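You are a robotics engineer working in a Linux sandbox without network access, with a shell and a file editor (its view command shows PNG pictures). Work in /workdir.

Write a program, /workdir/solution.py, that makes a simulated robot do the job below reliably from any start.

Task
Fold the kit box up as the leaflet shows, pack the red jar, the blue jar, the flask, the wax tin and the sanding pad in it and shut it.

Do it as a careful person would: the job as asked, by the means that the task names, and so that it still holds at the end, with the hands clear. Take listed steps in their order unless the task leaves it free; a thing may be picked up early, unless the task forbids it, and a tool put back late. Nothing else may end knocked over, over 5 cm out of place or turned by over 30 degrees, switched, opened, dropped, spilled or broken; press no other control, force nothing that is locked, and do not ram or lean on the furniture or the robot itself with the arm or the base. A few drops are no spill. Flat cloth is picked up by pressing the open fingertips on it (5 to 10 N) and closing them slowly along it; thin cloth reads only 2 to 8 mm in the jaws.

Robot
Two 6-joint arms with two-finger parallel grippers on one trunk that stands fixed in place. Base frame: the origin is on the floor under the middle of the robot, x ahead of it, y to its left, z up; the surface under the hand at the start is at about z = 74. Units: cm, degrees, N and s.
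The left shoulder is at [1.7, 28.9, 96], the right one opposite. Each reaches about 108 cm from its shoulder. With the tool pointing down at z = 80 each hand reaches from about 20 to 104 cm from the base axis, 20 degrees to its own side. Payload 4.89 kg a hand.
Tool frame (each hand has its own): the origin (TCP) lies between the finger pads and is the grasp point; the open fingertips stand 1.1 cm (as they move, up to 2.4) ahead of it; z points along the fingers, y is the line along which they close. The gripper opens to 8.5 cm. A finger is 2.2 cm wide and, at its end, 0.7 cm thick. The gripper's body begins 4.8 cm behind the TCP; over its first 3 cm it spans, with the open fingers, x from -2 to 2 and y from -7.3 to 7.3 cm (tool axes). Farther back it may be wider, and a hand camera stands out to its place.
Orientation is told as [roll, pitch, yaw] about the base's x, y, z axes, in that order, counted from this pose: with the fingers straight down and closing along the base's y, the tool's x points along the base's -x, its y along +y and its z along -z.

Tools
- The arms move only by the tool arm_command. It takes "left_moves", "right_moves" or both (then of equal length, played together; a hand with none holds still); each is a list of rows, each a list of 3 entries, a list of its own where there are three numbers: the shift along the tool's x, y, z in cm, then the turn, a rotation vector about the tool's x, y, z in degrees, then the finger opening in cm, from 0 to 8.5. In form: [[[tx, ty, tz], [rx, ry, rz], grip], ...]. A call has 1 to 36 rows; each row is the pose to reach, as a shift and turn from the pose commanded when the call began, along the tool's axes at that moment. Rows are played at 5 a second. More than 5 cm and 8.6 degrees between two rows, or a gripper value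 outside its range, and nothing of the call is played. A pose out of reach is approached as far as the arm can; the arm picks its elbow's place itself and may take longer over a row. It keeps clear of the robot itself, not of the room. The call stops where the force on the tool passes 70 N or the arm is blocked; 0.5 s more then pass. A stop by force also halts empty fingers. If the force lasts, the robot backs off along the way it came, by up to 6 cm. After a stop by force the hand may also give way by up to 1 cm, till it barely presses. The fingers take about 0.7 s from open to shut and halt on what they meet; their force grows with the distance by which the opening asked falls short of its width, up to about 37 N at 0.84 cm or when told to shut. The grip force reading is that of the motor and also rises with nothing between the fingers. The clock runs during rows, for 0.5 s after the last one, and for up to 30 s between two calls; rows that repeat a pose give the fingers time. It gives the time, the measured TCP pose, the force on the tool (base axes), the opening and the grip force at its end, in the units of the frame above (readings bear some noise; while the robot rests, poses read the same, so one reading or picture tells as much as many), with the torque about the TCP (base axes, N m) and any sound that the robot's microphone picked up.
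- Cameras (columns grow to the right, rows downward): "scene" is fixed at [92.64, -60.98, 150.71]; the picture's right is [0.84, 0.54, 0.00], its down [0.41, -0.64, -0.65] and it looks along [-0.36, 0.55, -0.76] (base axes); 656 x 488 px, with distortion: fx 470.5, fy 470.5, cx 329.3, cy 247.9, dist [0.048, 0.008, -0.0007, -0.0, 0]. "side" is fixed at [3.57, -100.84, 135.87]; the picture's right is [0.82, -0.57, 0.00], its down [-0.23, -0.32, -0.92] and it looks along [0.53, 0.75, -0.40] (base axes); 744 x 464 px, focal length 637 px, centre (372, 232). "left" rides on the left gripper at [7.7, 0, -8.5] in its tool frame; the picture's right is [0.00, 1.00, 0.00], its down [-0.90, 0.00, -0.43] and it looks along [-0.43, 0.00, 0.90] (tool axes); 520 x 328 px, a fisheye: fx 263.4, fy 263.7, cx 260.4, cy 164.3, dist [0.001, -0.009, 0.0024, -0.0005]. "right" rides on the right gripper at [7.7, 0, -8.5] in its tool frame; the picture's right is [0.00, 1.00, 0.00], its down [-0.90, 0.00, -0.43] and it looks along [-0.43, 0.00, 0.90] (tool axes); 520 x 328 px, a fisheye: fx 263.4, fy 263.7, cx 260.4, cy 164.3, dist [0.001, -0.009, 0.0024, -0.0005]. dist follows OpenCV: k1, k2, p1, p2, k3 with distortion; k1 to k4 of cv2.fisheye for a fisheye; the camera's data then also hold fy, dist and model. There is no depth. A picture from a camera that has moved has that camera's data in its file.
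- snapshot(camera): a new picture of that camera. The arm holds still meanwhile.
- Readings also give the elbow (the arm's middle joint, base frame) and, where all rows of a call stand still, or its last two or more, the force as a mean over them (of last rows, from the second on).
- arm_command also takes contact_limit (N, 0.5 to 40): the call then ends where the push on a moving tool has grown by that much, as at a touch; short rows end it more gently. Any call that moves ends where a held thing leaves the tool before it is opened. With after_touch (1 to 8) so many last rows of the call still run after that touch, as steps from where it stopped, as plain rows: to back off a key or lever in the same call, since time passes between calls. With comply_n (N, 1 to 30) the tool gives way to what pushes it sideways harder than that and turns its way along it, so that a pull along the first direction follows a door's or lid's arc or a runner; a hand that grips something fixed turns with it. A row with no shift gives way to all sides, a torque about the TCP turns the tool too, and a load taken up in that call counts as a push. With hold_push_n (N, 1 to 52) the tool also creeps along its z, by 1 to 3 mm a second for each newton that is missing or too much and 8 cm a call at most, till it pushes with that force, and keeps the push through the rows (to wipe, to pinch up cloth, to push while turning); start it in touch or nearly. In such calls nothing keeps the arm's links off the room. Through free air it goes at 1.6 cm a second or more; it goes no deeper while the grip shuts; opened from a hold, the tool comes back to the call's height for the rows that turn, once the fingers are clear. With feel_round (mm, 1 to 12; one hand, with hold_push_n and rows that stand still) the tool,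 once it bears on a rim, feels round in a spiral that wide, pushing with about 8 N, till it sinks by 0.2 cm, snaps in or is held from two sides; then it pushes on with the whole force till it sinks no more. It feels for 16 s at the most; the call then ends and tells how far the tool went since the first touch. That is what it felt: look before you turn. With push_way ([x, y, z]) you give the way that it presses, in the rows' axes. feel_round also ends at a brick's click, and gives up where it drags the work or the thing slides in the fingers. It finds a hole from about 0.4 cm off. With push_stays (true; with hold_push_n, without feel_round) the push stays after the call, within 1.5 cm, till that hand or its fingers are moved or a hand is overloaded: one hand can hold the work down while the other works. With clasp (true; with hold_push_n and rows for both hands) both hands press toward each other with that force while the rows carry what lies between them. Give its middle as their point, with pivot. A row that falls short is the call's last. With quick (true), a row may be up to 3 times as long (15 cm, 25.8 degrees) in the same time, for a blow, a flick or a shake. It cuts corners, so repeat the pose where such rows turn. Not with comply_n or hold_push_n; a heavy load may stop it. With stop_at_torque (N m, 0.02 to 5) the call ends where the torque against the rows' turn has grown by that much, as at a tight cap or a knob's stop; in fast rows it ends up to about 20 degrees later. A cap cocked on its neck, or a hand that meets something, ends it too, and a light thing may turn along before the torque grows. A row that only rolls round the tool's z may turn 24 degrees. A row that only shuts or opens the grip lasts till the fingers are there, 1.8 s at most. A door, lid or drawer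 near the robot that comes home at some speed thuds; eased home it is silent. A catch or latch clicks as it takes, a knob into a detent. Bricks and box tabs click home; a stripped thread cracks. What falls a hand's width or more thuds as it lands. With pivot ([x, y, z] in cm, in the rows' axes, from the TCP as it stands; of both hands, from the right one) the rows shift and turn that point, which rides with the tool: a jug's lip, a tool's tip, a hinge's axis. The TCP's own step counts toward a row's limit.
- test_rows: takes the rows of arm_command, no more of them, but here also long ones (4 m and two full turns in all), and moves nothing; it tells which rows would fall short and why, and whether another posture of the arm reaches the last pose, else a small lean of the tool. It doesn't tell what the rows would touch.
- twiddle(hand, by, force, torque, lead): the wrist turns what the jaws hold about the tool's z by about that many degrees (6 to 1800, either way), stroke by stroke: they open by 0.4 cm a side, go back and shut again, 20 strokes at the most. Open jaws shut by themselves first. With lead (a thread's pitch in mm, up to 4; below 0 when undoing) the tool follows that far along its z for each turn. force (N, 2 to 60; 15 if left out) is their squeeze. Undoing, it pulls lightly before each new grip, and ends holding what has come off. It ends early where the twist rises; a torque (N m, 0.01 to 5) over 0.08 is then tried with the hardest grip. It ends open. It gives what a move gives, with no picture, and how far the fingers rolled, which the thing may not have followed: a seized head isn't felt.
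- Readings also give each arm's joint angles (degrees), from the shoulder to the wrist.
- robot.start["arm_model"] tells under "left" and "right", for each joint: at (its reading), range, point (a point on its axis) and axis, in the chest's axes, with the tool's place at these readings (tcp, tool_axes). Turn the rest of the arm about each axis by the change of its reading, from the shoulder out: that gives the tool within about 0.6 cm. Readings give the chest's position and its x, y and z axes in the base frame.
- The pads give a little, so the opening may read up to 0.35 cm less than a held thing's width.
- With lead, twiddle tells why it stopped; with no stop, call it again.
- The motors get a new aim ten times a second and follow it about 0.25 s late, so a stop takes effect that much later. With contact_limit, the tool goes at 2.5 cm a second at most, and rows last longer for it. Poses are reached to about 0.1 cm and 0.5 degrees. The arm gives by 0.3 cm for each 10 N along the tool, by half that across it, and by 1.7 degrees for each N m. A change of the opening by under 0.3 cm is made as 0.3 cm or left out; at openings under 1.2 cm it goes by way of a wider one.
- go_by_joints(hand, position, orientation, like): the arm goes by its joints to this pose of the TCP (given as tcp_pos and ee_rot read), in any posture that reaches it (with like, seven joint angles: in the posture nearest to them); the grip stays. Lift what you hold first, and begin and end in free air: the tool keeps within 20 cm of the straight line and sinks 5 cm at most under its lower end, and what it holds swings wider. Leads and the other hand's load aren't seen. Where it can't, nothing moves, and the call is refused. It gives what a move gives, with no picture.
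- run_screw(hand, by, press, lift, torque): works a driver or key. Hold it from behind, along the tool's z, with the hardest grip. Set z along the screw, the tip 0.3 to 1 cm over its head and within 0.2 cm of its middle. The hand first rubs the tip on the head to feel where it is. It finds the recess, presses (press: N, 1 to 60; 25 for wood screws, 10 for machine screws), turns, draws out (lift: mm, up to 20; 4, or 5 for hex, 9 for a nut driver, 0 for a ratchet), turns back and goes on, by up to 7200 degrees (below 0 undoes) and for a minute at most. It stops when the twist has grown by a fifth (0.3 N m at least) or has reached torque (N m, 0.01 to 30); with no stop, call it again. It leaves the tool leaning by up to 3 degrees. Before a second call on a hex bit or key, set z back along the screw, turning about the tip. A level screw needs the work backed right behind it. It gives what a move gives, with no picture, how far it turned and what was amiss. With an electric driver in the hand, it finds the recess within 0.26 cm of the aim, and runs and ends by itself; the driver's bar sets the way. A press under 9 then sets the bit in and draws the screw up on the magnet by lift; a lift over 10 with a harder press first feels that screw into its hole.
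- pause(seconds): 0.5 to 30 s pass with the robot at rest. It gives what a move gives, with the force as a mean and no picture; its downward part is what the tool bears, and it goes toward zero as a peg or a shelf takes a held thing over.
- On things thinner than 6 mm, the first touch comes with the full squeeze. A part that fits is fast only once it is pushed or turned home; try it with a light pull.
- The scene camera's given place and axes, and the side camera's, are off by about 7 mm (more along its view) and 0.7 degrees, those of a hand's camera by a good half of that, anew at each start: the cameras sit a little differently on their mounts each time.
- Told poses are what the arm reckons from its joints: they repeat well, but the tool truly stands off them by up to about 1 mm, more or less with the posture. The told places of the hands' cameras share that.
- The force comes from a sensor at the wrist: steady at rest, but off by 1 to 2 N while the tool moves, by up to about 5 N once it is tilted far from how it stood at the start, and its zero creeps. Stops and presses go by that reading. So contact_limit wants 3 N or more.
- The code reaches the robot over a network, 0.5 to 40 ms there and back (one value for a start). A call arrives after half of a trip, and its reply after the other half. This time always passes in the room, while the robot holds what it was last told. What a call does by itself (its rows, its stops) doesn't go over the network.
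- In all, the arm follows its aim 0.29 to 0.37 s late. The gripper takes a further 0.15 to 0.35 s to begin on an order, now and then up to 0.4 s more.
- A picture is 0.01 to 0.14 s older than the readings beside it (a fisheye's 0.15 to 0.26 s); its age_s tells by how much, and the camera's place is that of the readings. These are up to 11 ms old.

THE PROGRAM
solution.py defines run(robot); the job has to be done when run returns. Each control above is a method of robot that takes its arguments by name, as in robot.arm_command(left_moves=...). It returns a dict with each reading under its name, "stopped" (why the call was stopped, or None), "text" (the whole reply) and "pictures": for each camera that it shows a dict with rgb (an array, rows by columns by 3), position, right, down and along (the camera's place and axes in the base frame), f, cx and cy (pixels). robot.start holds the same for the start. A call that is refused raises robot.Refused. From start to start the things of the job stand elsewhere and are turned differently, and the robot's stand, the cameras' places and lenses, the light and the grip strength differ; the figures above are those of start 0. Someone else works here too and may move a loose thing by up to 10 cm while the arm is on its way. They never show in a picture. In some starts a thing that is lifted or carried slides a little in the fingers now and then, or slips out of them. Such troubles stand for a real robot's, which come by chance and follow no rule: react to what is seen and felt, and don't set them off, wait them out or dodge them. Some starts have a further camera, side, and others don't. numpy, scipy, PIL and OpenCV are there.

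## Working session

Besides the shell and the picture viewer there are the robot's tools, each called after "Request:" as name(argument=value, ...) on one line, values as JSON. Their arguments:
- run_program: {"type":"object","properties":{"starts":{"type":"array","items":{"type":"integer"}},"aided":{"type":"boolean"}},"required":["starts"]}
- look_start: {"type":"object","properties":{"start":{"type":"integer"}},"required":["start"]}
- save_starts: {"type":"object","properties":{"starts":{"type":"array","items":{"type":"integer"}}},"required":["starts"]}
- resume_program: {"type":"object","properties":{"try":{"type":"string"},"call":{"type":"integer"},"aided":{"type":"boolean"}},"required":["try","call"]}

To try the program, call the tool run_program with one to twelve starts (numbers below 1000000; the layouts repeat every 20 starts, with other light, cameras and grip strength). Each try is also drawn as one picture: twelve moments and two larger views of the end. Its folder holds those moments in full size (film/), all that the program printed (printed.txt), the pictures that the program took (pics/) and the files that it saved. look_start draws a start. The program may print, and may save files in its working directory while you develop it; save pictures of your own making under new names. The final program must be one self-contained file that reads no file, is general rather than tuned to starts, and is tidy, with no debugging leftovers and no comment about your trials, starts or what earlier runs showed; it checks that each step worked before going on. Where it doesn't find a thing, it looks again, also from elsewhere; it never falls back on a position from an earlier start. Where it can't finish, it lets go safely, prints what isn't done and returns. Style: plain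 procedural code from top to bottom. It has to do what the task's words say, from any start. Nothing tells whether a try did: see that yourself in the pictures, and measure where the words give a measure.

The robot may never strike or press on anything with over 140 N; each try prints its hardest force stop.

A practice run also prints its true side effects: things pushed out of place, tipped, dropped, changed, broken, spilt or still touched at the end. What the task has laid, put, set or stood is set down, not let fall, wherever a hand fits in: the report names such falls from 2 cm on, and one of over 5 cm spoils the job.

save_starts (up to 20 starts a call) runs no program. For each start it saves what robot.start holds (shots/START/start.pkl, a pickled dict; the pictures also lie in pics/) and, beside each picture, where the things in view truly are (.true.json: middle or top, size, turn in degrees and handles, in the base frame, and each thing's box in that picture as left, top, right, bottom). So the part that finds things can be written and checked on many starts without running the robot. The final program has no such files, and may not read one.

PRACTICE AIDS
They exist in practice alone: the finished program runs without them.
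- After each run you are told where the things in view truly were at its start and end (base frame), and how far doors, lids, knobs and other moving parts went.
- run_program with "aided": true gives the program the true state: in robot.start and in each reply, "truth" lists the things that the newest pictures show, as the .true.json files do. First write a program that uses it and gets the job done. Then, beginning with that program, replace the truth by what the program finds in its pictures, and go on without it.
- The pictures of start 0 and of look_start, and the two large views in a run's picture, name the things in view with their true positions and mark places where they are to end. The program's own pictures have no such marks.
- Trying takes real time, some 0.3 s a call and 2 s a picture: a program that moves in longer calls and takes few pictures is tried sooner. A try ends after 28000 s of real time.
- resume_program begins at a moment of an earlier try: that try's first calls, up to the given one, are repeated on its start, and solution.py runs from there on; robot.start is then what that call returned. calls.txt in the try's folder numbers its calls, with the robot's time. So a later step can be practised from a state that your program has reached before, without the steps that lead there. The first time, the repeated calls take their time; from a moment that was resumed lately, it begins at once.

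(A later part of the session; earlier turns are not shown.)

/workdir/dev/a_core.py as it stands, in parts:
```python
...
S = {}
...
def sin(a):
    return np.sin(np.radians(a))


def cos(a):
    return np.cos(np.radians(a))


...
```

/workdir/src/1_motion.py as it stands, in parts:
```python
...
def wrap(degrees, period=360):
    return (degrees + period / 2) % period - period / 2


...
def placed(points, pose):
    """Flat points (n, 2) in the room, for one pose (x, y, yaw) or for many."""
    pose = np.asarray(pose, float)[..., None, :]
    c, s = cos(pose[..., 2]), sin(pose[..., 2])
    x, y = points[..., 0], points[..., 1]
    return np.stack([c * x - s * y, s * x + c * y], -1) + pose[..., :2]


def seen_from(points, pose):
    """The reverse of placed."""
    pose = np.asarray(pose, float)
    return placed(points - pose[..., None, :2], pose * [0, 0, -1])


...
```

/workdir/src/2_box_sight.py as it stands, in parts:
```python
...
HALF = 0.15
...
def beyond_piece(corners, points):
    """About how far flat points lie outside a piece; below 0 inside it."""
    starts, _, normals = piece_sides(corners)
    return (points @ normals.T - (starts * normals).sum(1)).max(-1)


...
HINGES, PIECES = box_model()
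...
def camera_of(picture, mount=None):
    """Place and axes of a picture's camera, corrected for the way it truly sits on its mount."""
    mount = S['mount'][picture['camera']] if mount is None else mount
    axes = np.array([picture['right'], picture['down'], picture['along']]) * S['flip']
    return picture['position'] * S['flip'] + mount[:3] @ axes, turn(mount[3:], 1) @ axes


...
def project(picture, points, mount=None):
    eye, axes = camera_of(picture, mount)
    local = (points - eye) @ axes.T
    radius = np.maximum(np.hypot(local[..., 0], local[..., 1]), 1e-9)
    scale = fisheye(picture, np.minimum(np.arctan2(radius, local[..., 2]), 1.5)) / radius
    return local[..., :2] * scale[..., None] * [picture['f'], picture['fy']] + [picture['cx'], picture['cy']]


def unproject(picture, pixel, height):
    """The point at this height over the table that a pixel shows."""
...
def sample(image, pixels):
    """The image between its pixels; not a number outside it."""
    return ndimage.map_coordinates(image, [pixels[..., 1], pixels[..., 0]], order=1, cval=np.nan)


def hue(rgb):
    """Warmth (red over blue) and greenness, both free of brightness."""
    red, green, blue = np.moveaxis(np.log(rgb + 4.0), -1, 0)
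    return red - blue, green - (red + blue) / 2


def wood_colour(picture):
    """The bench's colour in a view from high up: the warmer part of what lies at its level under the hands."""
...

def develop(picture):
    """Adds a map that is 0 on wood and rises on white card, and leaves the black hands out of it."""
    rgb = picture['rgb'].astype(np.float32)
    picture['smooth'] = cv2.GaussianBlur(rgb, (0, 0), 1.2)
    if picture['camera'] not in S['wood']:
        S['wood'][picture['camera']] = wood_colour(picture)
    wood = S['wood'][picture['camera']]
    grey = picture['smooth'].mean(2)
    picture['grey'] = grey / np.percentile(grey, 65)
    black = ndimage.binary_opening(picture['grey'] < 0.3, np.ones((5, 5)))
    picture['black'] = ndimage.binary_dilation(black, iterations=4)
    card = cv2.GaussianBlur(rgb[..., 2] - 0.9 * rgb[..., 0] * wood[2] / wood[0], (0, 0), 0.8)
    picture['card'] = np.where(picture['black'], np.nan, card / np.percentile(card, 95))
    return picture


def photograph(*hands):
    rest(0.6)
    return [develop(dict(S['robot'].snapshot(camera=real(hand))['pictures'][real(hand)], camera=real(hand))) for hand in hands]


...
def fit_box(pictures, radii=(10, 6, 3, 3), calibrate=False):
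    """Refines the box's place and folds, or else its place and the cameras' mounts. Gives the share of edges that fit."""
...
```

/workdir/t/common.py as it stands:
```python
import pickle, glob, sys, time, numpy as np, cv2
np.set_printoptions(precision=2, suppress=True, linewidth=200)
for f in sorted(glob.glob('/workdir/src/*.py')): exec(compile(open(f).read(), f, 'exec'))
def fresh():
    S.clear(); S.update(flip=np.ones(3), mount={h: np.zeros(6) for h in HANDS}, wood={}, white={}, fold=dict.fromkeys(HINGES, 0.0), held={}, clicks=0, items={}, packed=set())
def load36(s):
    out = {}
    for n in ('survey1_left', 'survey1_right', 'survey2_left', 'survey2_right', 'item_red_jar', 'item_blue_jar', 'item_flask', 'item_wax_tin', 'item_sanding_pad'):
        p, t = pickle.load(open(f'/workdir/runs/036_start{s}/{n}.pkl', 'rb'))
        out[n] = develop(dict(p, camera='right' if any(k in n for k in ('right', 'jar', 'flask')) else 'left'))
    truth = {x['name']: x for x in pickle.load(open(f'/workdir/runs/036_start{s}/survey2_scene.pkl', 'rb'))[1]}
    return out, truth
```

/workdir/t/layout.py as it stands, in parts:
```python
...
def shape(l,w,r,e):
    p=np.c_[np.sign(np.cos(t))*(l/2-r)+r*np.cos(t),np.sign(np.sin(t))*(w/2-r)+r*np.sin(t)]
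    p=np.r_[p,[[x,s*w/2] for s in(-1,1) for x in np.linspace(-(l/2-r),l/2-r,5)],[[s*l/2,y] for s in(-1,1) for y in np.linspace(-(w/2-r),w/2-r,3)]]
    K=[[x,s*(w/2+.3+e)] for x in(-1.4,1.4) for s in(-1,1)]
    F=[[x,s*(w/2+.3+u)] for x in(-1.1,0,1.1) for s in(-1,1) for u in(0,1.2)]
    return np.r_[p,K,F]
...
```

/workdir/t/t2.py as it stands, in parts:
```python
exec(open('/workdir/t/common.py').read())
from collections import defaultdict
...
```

View /tmp/o.png

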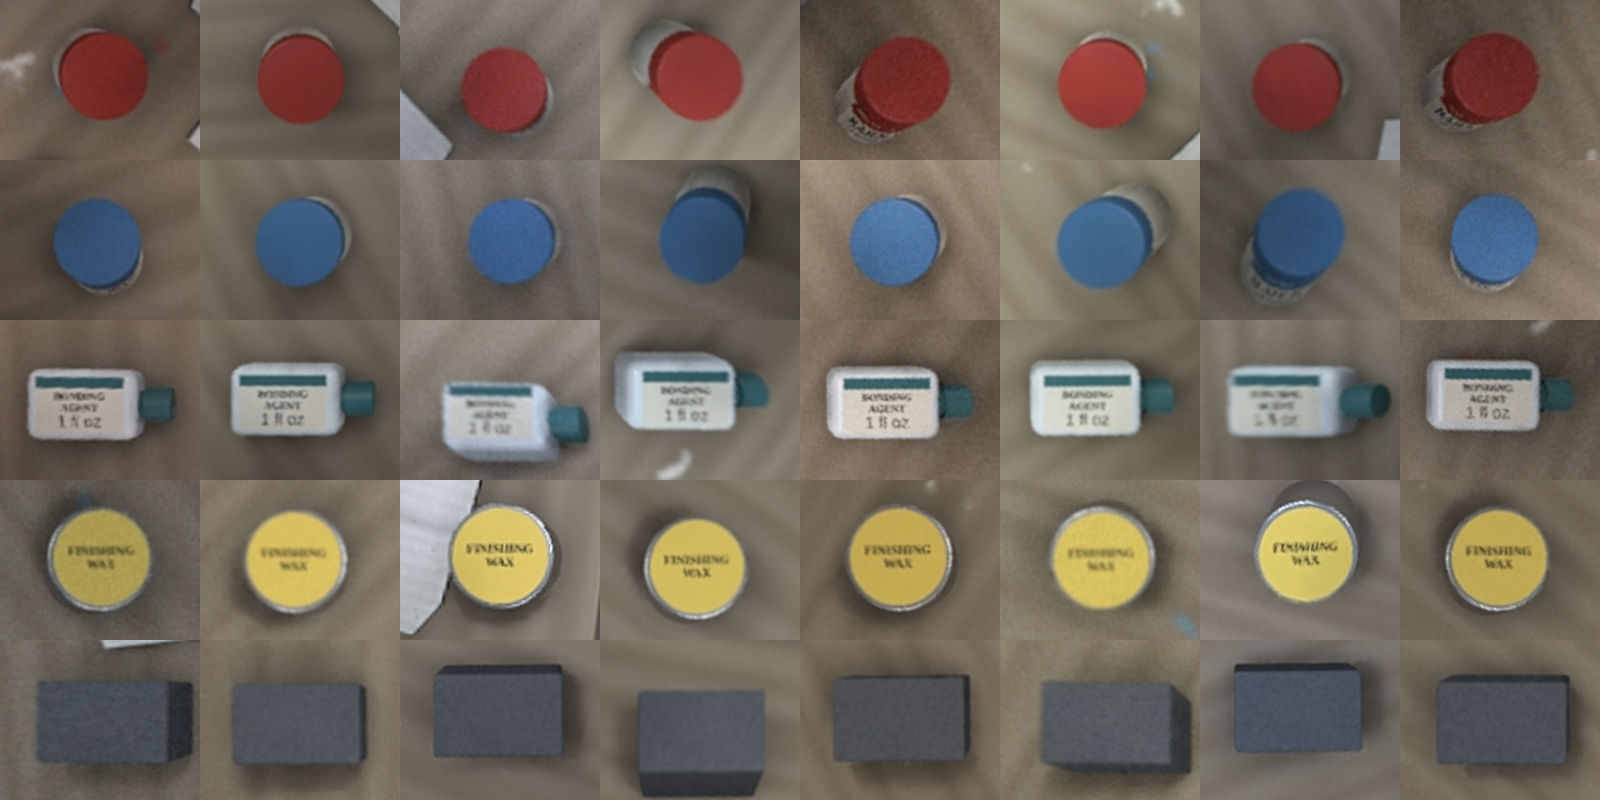

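```bash
cd /workdir; python3 - <<'E'
import re
s=open('src/2_box_sight.py').read()
a=s.index('def develop(picture):'); b=s.index('def photograph')
s=s[:a]+'''def develop(picture):
    """Adds maps of brightness, of hue against white, of bare wood, and one that rises on white card."""
    rgb = picture['rgb'].astype(np.float32)
    picture['smooth'] = cv2.GaussianBlur(rgb, (0, 0), 1.2)
    if picture['camera'] not in S['wood']:
        S['wood'][picture['camera']] = wood_colour(picture)
    wood = S['wood'][picture['camera']]
    grey = picture['smooth'].mean(2)
    level = np.percentile(grey, 70)
    warmth, green = np.array(hue(picture['smooth'])) - (np.array(hue(wood)) - [0.21, 0.01])[:, None, None]
    black = ndimage.binary_opening(grey < 0.28 * level, np.ones((5, 5)))
    card = cv2.GaussianBlur(rgb[..., 2] / wood[2] - 0.9 * rgb[..., 0] / wood[0], (0, 0), 0.8) * wood.mean() / (0.35 * level)
    picture.update(grey=grey / level, warmth=warmth, green=green, black=ndimage.binary_dilation(black, iterations=4))
    picture['card'] = np.where(picture['black'], np.nan, card)
    picture['woody'] = 1.0 * ((np.abs(warmth - 0.25) < 0.13) & (np.abs(green - 0.01) < 0.045) & (grey > 0.3 * level))
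    return picture


'''+s[b:]
open('src/2_box_sight.py','w').write(s)
E
cat > src/3_bench.py <<'E'
# ---------------------------------------------------------------- the five things

def rounded(length, width, radius, middle=(0, 0)):
    angles = np.arange(0, 360, 15) + 7.5
    circle = np.c_[cos(angles), sin(angles)]
    return np.sign(circle) * [length / 2 - radius, width / 2 - radius] + radius * circle + middle


def prism(outline, low, high):
    return np.vstack([np.c_[outline, np.full(len(outline), z)] for z in (low, high)])


# name: length, width, corner radius, height, height of the fingertips in the grip, place in the box (x, y, yaw)
THINGS = {'red jar': (4.4, 4.4, 2.2, 3.0, 1.1, (-1.6, -4.0, 80)),
          'blue jar': (4.4, 4.4, 2.2, 3.0, 1.1, (5.1, 3.6, 36)),
          'flask': (7.3, 3.6, 0.7, 2.2, 0.6, (4.5, -2.4, -44)),
          'wax tin': (5.4, 5.4, 2.7, 2.0, 0.55, (-5.7, -0.3, -11)),
          'sanding pad': (6.6, 4.2, 0.1, 2.2, 0.6, (-1.1, 4.9, -3))}


def is_round(name):
    return THINGS[name][0] == THINGS[name][1]


def footprint(name):
    """Points round a thing's rim, in its own frame."""
    corners = rounded(*THINGS[name][:3])
    return np.vstack([corners, (corners + np.roll(corners, 1, 0))[::6] / 2])


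def beyond_thing(name, pose, points):
    """How far flat points lie outside a thing; below 0 inside it."""
    length, width, radius = THINGS[name][:3]
    over = np.abs(seen_from(points, pose)) - [length / 2 - radius, width / 2 - radius]
    return np.linalg.norm(np.maximum(over, 0), axis=-1) + np.minimum(over.max(-1), 0) - radius


def appearances(name, picture):
    """Ways to see a thing: a mask of its colour, the solids that have this colour, and the gap between them in cm."""
    warmth, green, grey = picture['warmth'], picture['green'], picture['grey']
    lid = [prism(rounded(4.4, 4.4, 2.2), 2.2, 3.0)]
    if name == 'red jar':
        return [((warmth > 0.6) & (green < -0.2), lid, 0)]
    if name == 'blue jar':
        return [((warmth < -0.32) & (green < 0.11), lid, 0)]
    if name == 'wax tin':
        return [((warmth > 0.47) & (green > 0.13), [prism(rounded(4.8, 4.8, 2.4), 1.95, 2.0)], 0)]
    if name == 'sanding pad':
        dull = (warmth > -0.35) & (grey > 0.15) & (np.abs(green + 0.02) < 0.07)
        block = [prism(rounded(6.6, 4.2, 0.1), 0, 2.2)]
        return [(dull & (warmth < limit) & (grey < top), block, 0) for limit, top in ((0.06, 0.85), (0.06, 0.55), (-0.06, 0.85))]
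    teal = (warmth < -0.15) & (green > 0.07)
    cap = prism(rounded(1.6, 1.8, 0.1, (2.85, 0)), 0.45, 1.75)
    body = prism(rounded(5.7, 3.6, 0.7, (-0.8, 0)), 0.3, 2.1)
    stripe = prism(rounded(4.4, 0.55, 0.1, (-0.9, 1.03 * S['flip'][1])), 2.15, 2.2)
    return [(teal | (warmth < 0.13) & (grey > low), [body, cap], 0) for low in (0.5, 0.9)] + [(teal, [cap, stripe], 1.6)]


def match_blob(picture, blob, corner, solids, floor, yaws):
    """The pose that brings the solids' outline onto a blob (a mask from this corner on), and how well they overlap."""
    def drawn(pose):
        canvas = np.zeros(blob.shape, np.uint8)
        for solid in solids:
            pixels = project(picture, np.c_[placed(solid[:, :2], pose), solid[:, 2] + TABLE + floor]) - corner
            cv2.fillConvexPoly(canvas, cv2.convexHull(np.int32(pixels * 16)), 1, shift=4)
        return canvas > 0

    def middle(mask):
        return unproject(picture, np.argwhere(mask).mean(0)[::-1] + corner, floor + solids[0][:, 2].mean())[:2]

    def best_of(yaws):
        results = []
        for yaw in yaws:
            pose = np.r_[centre, yaw]
            for _ in range(2):
                mask = drawn(pose)
                if mask.any():
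                    pose[:2] += centre - middle(mask)
            mask = drawn(pose)
            results.append(((mask & blob).sum() / (mask | blob).sum(), pose))
        return max(results, key=lambda result: result[0])

    centre = middle(blob)
    size = drawn(np.r_[centre, 0]).sum()
    if not 0.4 * size < blob.sum() < 2 * size:
        return 0.0, None
    overlap, pose = best_of(yaws)
    return best_of(pose[2] + np.arange(-10, 11, 1.5)) if len(yaws) > 1 and overlap > 0.45 else (overlap, pose)


def over_tray(place):
    return (np.abs(seen_from(np.reshape(place[:2], (1, 2)), S['box'])[0]) < [9.65, 8.16]).all()


def sightings(name, picture):
    """Each place where a picture shows this thing, as (quality, pose)."""
    found, eye = [], camera_of(picture)[0]
    for mask, solids, gap in appearances(name, picture):
        mask = ndimage.binary_opening(mask, np.ones((2, 2)))
        joined = ndimage.binary_dilation(mask, iterations=int(gap * picture['f'] / (eye[2] - TABLE) / 2) + 1) if gap else mask
        labels, _ = ndimage.label(joined)
        for label, (rows, columns) in enumerate(ndimage.find_objects(labels), 1):
            blob = ndimage.binary_fill_holes(((labels[rows, columns] == label) & mask[rows, columns]))
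            if not 40 < blob.sum() < 20000:
                continue
            place = unproject(picture, np.array([columns.start + columns.stop, rows.start + rows.stop]) / 2, 2)
            steep = (eye[2] - place[2]) / np.linalg.norm(eye - place)
            if steep < 0.5 or inboard(place[:2]) < 0 or abs(place[1]) > 72:
                continue
            margin = max(blob.shape) // 2
            overlap, pose = match_blob(picture, np.pad(blob, margin), np.array([columns.start, rows.start]) - margin, solids,
                                       2 * HALF * over_tray(place), [0] if is_round(name) else np.arange(0, 360, 15))
            if overlap > (0.55 if gap else 0.72) and (name != 'flask' or gap or has_cap(picture, pose)):
                found.append((overlap + 0.1 * steep - 0.002 * np.linalg.norm(eye - place), pose))
    return found


def has_cap(picture, pose):
    ends = project(picture, np.c_[placed(np.array([[2.9, 0], [-2.9, 0]]), pose), np.full(2, TABLE + 1.3)])
    return (sample(picture['green'], ends) > 0.06).any()


def spot(name, pictures):
    """Takes the best sighting of a thing as its place. Tells whether there was one."""
    found = [sighting for picture in pictures for sighting in sightings(name, picture)]
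    if found:
        S['things'][name] = max(found, key=lambda sighting: sighting[0])[1]
    return bool(found)


# ---------------------------------------------------------------- the bench

CELL = 0.5
MAP_CORNER = np.array([15.0, -85.0])
MAP = np.stack(np.meshgrid(np.arange(210), np.arange(340), indexing='ij'), -1) * CELL + MAP_CORNER


def cells(points):
    index = np.clip(np.rint((points[..., :2] - MAP_CORNER) / CELL).astype(int), 0, np.array(MAP.shape[:2]) - 1)
    return index[..., 0], index[..., 1]


def from_above(pictures, shows):
    """The map cells at which any of the pictures shows something, taking all to lie at the bench's level."""
    level = np.dstack([MAP, np.full(MAP.shape[:2], TABLE)])
    seen = np.zeros(MAP.shape[:2], bool)
    for picture in pictures:
        eye = camera_of(picture)[0]
        close = np.linalg.norm(MAP - eye[:2], axis=-1) < 1.6 * (eye[2] - TABLE)
        seen |= close & (sample(1.0 * shows(picture), project(picture, level)) > 0.5)
    return seen


def inboard(points):
    """How far flat points lie behind the bench's front edge."""
    start, slope = S['edge']
    return points[..., 0] - start - slope * points[..., 1]


def find_edge(wood):
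    solid = ndimage.binary_opening(wood, np.ones((6, 3)))
    columns = solid.any(0) & (np.abs(MAP[0, :, 1]) < 60)
    x, y = MAP[solid.argmax(0), 0, 0][columns], MAP[0, columns, 1]
    lines = [(start, slope) for start in np.arange(20, 70, 0.25) for slope in np.arange(-0.3, 0.31, 0.01)]
    return max(lines, key=lambda line: np.exp(-2 * (x - line[0] - line[1] * y) ** 2).sum())


def beyond_blank(points):
    """About how far flat points of the box frame lie outside the flat blank."""
    return np.min([beyond_piece(corners, points) for _, corners in PIECES], 0)


def blank_guesses(pictures, wood):
    """The likeliest poses of the flat blank: white all over, with wood round it."""
    white = from_above(pictures, lambda p: (np.abs(p['warmth']) < 0.1) & (np.abs(p['green']) < 0.05) & (p['grey'] > 0.8))
    image = np.where(wood, -1.0, 1.0 * white) * (inboard(MAP) > 0)
    patch = np.stack(np.meshgrid(np.arange(-38, 38.1, CELL), np.arange(-38, 38.1, CELL), indexing='ij'), -1)
    outside = beyond_blank(patch).astype(np.float32)
    ring = (outside > 0.4) & (outside < 2.5)
    pattern = np.float32((outside < 0) / (outside < 0).sum() - ring / ring.sum())
    guesses = []
    for yaw in range(0, 360, 3):
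        turned = ndimage.rotate(pattern, yaw, reshape=False, order=1)
        score = cv2.filter2D(np.float32(image), -1, turned, borderType=cv2.BORDER_CONSTANT)
        guesses.append((score.max(), np.r_[MAP[np.unravel_index(score.argmax(), score.shape)], wrap(yaw)]))
    chosen = []
    for _, pose in sorted(guesses, key=lambda guess: -guess[0]):
        if all(abs(wrap(pose[2] - other[2])) > 20 for other in chosen):
            chosen.append(pose)
    return chosen[:3]


def find_blank(pictures):
    """Finds the bench's edge and the flat blank. Tells whether the blank's outline was seen well."""
    wood = from_above(pictures, lambda picture: picture['woody'])
    S['edge'] = S.get('edge') or find_edge(wood)
    fits = []
    for guess in blank_guesses(pictures, wood):
        S['box'] = guess
        fits.append((fit_box(pictures), S['box']))
    share, S['box'] = max(fits, key=lambda fit: fit[0])
    return share > 0.4


def map_obstacles(pictures):
    """Whatever stands on the bench besides the blank and the five things: room to it, and a height for it."""
    free = from_above(pictures, lambda picture: picture['woody']) | (inboard(MAP) < 1.5)
    free |= beyond_blank(seen_from(MAP, S['box'])) < 0.6
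    for name, pose in S['things'].items():
        free |= beyond_thing(name, pose, MAP) < 1.0
    labels, _ = ndimage.label(ndimage.binary_opening(free, np.ones((3, 3))))
    solid = ndimage.binary_opening(labels != labels[0, 0], np.ones((5, 5)))
    pale = solid & from_above(pictures, lambda p: (np.abs(p['warmth']) < 0.12) & (p['grey'] > 0.75))
    pale = ndimage.binary_opening(ndimage.binary_closing(pale, np.ones((5, 5))), np.ones((14, 14)))
    S['room'] = ndimage.distance_transform_edt(~solid) * CELL
    S['heights'] = solid * np.where(ndimage.binary_dilation(pale, iterations=12), 33.0, 8.0)


E
cat > t/t3.py <<'E'
exec(open('/workdir/t/common.py').read())
ims=[]
for s in (0,5,7,9,11,13,17,19):
    fresh(); S['things']={}; P,T=load36(s); b=np.r_[T['kit box']['centre'][:2],T['kit box']['yaw']]; sv=list(P.values())[:4]; t=time.time()
    ok=find_blank(sv); q=fit_box(sv,calibrate=True); t1=time.time()
    print(s,ok,round(q,2),S['box']-b,np.array(S['edge']),round(t1-t,1))
    for n in THINGS:
        f=[x for p in sv for x in sightings(n,p)]; spot(n,sv); tr=np.r_[T[n]['centre'][:2],T[n]['yaw']] if n in T else np.zeros(3)
        good=[round(float(a),2) for a,p in f if np.hypot(*(p-tr)[:2])<2]; bad=[(round(float(a),2),p.round().tolist()) for a,p in f if np.hypot(*(p-tr)[:2])>=2]
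        e=S['things'].get(n,tr+99)-tr; e[2]=0 if is_round(n) else wrap(e[2],180)
        g=sightings(n,P['item_'+n.replace(' ','_')])
        print('   ',n,e,good,'BAD' if bad else '',bad or '','| close',[round(float(a),2) for a,p in g])
    map_obstacles(sv); print('   t',round(time.time()-t1,1))
    im=np.zeros(MAP.shape[:2]+(3,),np.uint8); im[from_above(sv,lambda p:p['woody'])]=(60,90,120); im[S['heights']>0]=(0,140,0); im[S['heights']>20]=(0,0,200); im[beyond_blank(seen_from(MAP,S['box']))<0]=255
    for n,p in S['things'].items(): im[beyond_thing(n,p,MAP)<0]=(0,255,255)
    im[np.abs(inboard(MAP))<.25]=(255,0,0); ims.append(cv2.resize(im[::-1,::-1],None,fx=1.5,fy=1.5,interpolation=0))
cv2.imwrite('/tmp/o.png',np.vstack([np.hstack(ims[:4]),np.hstack(ims[4:])]))
E
python3 t/t3.py
```

```text
0 True 0.73 [-0.19  0.13 -0.01] [49.  0.] 1.8
    red jar [0.01 0.48 0.  ] [0.8, 0.77]   | close [0.95]
    blue jar [-0.12  0.49  0.  ] [0.63, 0.84, 0.83]   | close [0.95]
    flask [-0.16  0.38  2.  ] [0.81, 0.63, 0.91, 0.87, 0.92, 0.91]   | close [1.0, 0.77]
    wax tin [-0.1  -0.25  0.  ] [0.84, 0.82]   | close [0.95]
    sanding pad [-0.3   0.15  0.  ] [0.65, 0.89]   | close [0.91, 0.9, 0.81]
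   t 2.1
5 True 0.74 [ 0.15 -0.01 -0.15] [39.75  0.01] 3.2
    red jar [0.08 0.39 0.  ] [0.86]   | close [0.98]
    blue jar [0.42 0.03 0.  ] [0.67, 0.88, 0.88]   | close [0.99]
    flask [ 0.39 -0.52  2.5 ] [0.76, 0.83, 0.92, 0.81]   | close [1.02, 0.96, 0.79]
    wax tin [-0.05 -0.13  0.  ] [0.84, 0.83]   | close [0.96]
    sanding pad [-0.   -0.01  3.  ] [0.83, 0.7, 0.89]   | close [0.97, 0.87]
   t 2.9
7 True 0.77 [-0.17  0.11 -0.47] [49.25  0.01] 2.5
    red jar [99. 99.  0.] []   | close [0.88]
    blue jar [-0.26  0.26  0.  ] [0.67, 0.81, 0.83]   | close [0.88]
    flask [-0.6   0.21  2.5 ] [0.86, 0.92, 0.88]   | close [0.89, 0.76, 0.6]
    wax tin [-0.14 -0.21  0.  ] [0.78]   | close [0.86]
    sanding pad [ 0.01 -0.59 -0.5 ] [0.81, 0.63, 0.89] BAD [(0.72, [68.0, 7.0, 88.0])] | close [0.88, 0.8]
   t 3.0
9 True 0.67 [-0.06  0.2   0.45] [54.   -0.01] 1.8
    red jar [0.26 0.49 0.  ] [0.77, 0.81]   | close [0.93]
    blue jar [0.16 0.54 0.  ] [0.77]   | close [0.92]
    flask [-0.02  0.19  0.  ] [0.81, 0.92, 0.92]   | close [0.98, 0.87]
    wax tin [-0.45  0.09  0.  ] [0.87, 0.84]   | close [0.96]
    sanding pad [-0.15  0.29 -2.5 ] [0.64, 0.85] BAD [(0.69, [111.0, -19.0, 16.0])] | close [0.89, 0.78]
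   t 2.0
11 True 0.65 [0.22 0.03 0.55] [35.25 -0.01] 1.8
    red jar [0.04 0.49 0.  ] [0.86]   | close [0.92]
    blue jar [0.86 0.27 0.  ] [0.75, 0.75]   | close [0.93]
    flask [ 0.62  0.45 -5.  ] [0.74, 0.9, 0.82, 0.82]   | close [1.0, 0.92, 0.68]
    wax tin [-0.34 -0.01  0.  ] [0.83, 0.66, 0.8]   | close [0.95]
    sanding pad [-0.28  0.19  3.5 ] [0.89, 0.69, 0.9, 0.72] BAD [(0.73, [66.0, 9.0, 28.0])] | close [0.96, 0.87]
   t 2.7
13 True 0.75 [-0.16  0.03  0.23] [49.   -0.01] 1.9
    red jar [0.33 0.24 0.  ] [0.73]   | close [0.94]
    blue jar [-0.2   0.34  0.  ] [0.8, 0.83]   | close [0.9]
    flask [ 0.06  0.2  -1.5 ] [0.93, 0.88, 0.88, 0.87]   | close [0.99, 0.8, 0.67]
    wax tin [-0.07 -0.06  0.  ] [0.82, 0.74]   | close [0.91]
    sanding pad [-0.35 -0.25  2.  ] [0.8, 0.88]   | close [0.87, 0.78]
   t 2.6
17 False 0.72 [0.11 0.38 0.15] [54.  0.] 1.6
    red jar [0.23 0.56 0.  ] [0.63, 0.73]   | close [1.0]
    blue jar [0.08 0.52 0.  ] [0.62, 0.89]   | close [1.0]
    flask [-0.14  0.49  2.  ] [0.8, 0.64, 0.9, 0.8, 0.86, 0.87]   | close [0.96, 0.9, 0.76]
    wax tin [0.22 0.27 0.  ] [0.69, 0.86]   | close [0.94]
    sanding pad [ 0.21 -0.03  1.  ] [0.84, 0.66, 0.91, 0.72]   | close [0.95, 0.86]
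   t 2.5
19 True 0.68 [-0.13  0.1  -0.01] [35.  0.] 1.7
    red jar [-0.16  0.34  0.  ] [0.79, 0.84]   | close [0.92]
    blue jar [0.11 0.31 0.  ] [0.79, 0.74]   | close [0.95]
    flask [-0.41  0.02 -3.  ] [0.82, 0.9, 0.91, 0.86, 0.92]   | close [1.0, 0.83, 0.69]
    wax tin [-0.19  0.27  0.  ] [0.71, 0.83]   | close [0.93]
    sanding pad [-0.22 -0.1  -1.5 ] [0.93, 0.74, 0.72, 0.92, 0.74]   | close [0.95, 0.87]
   t 4.8
```

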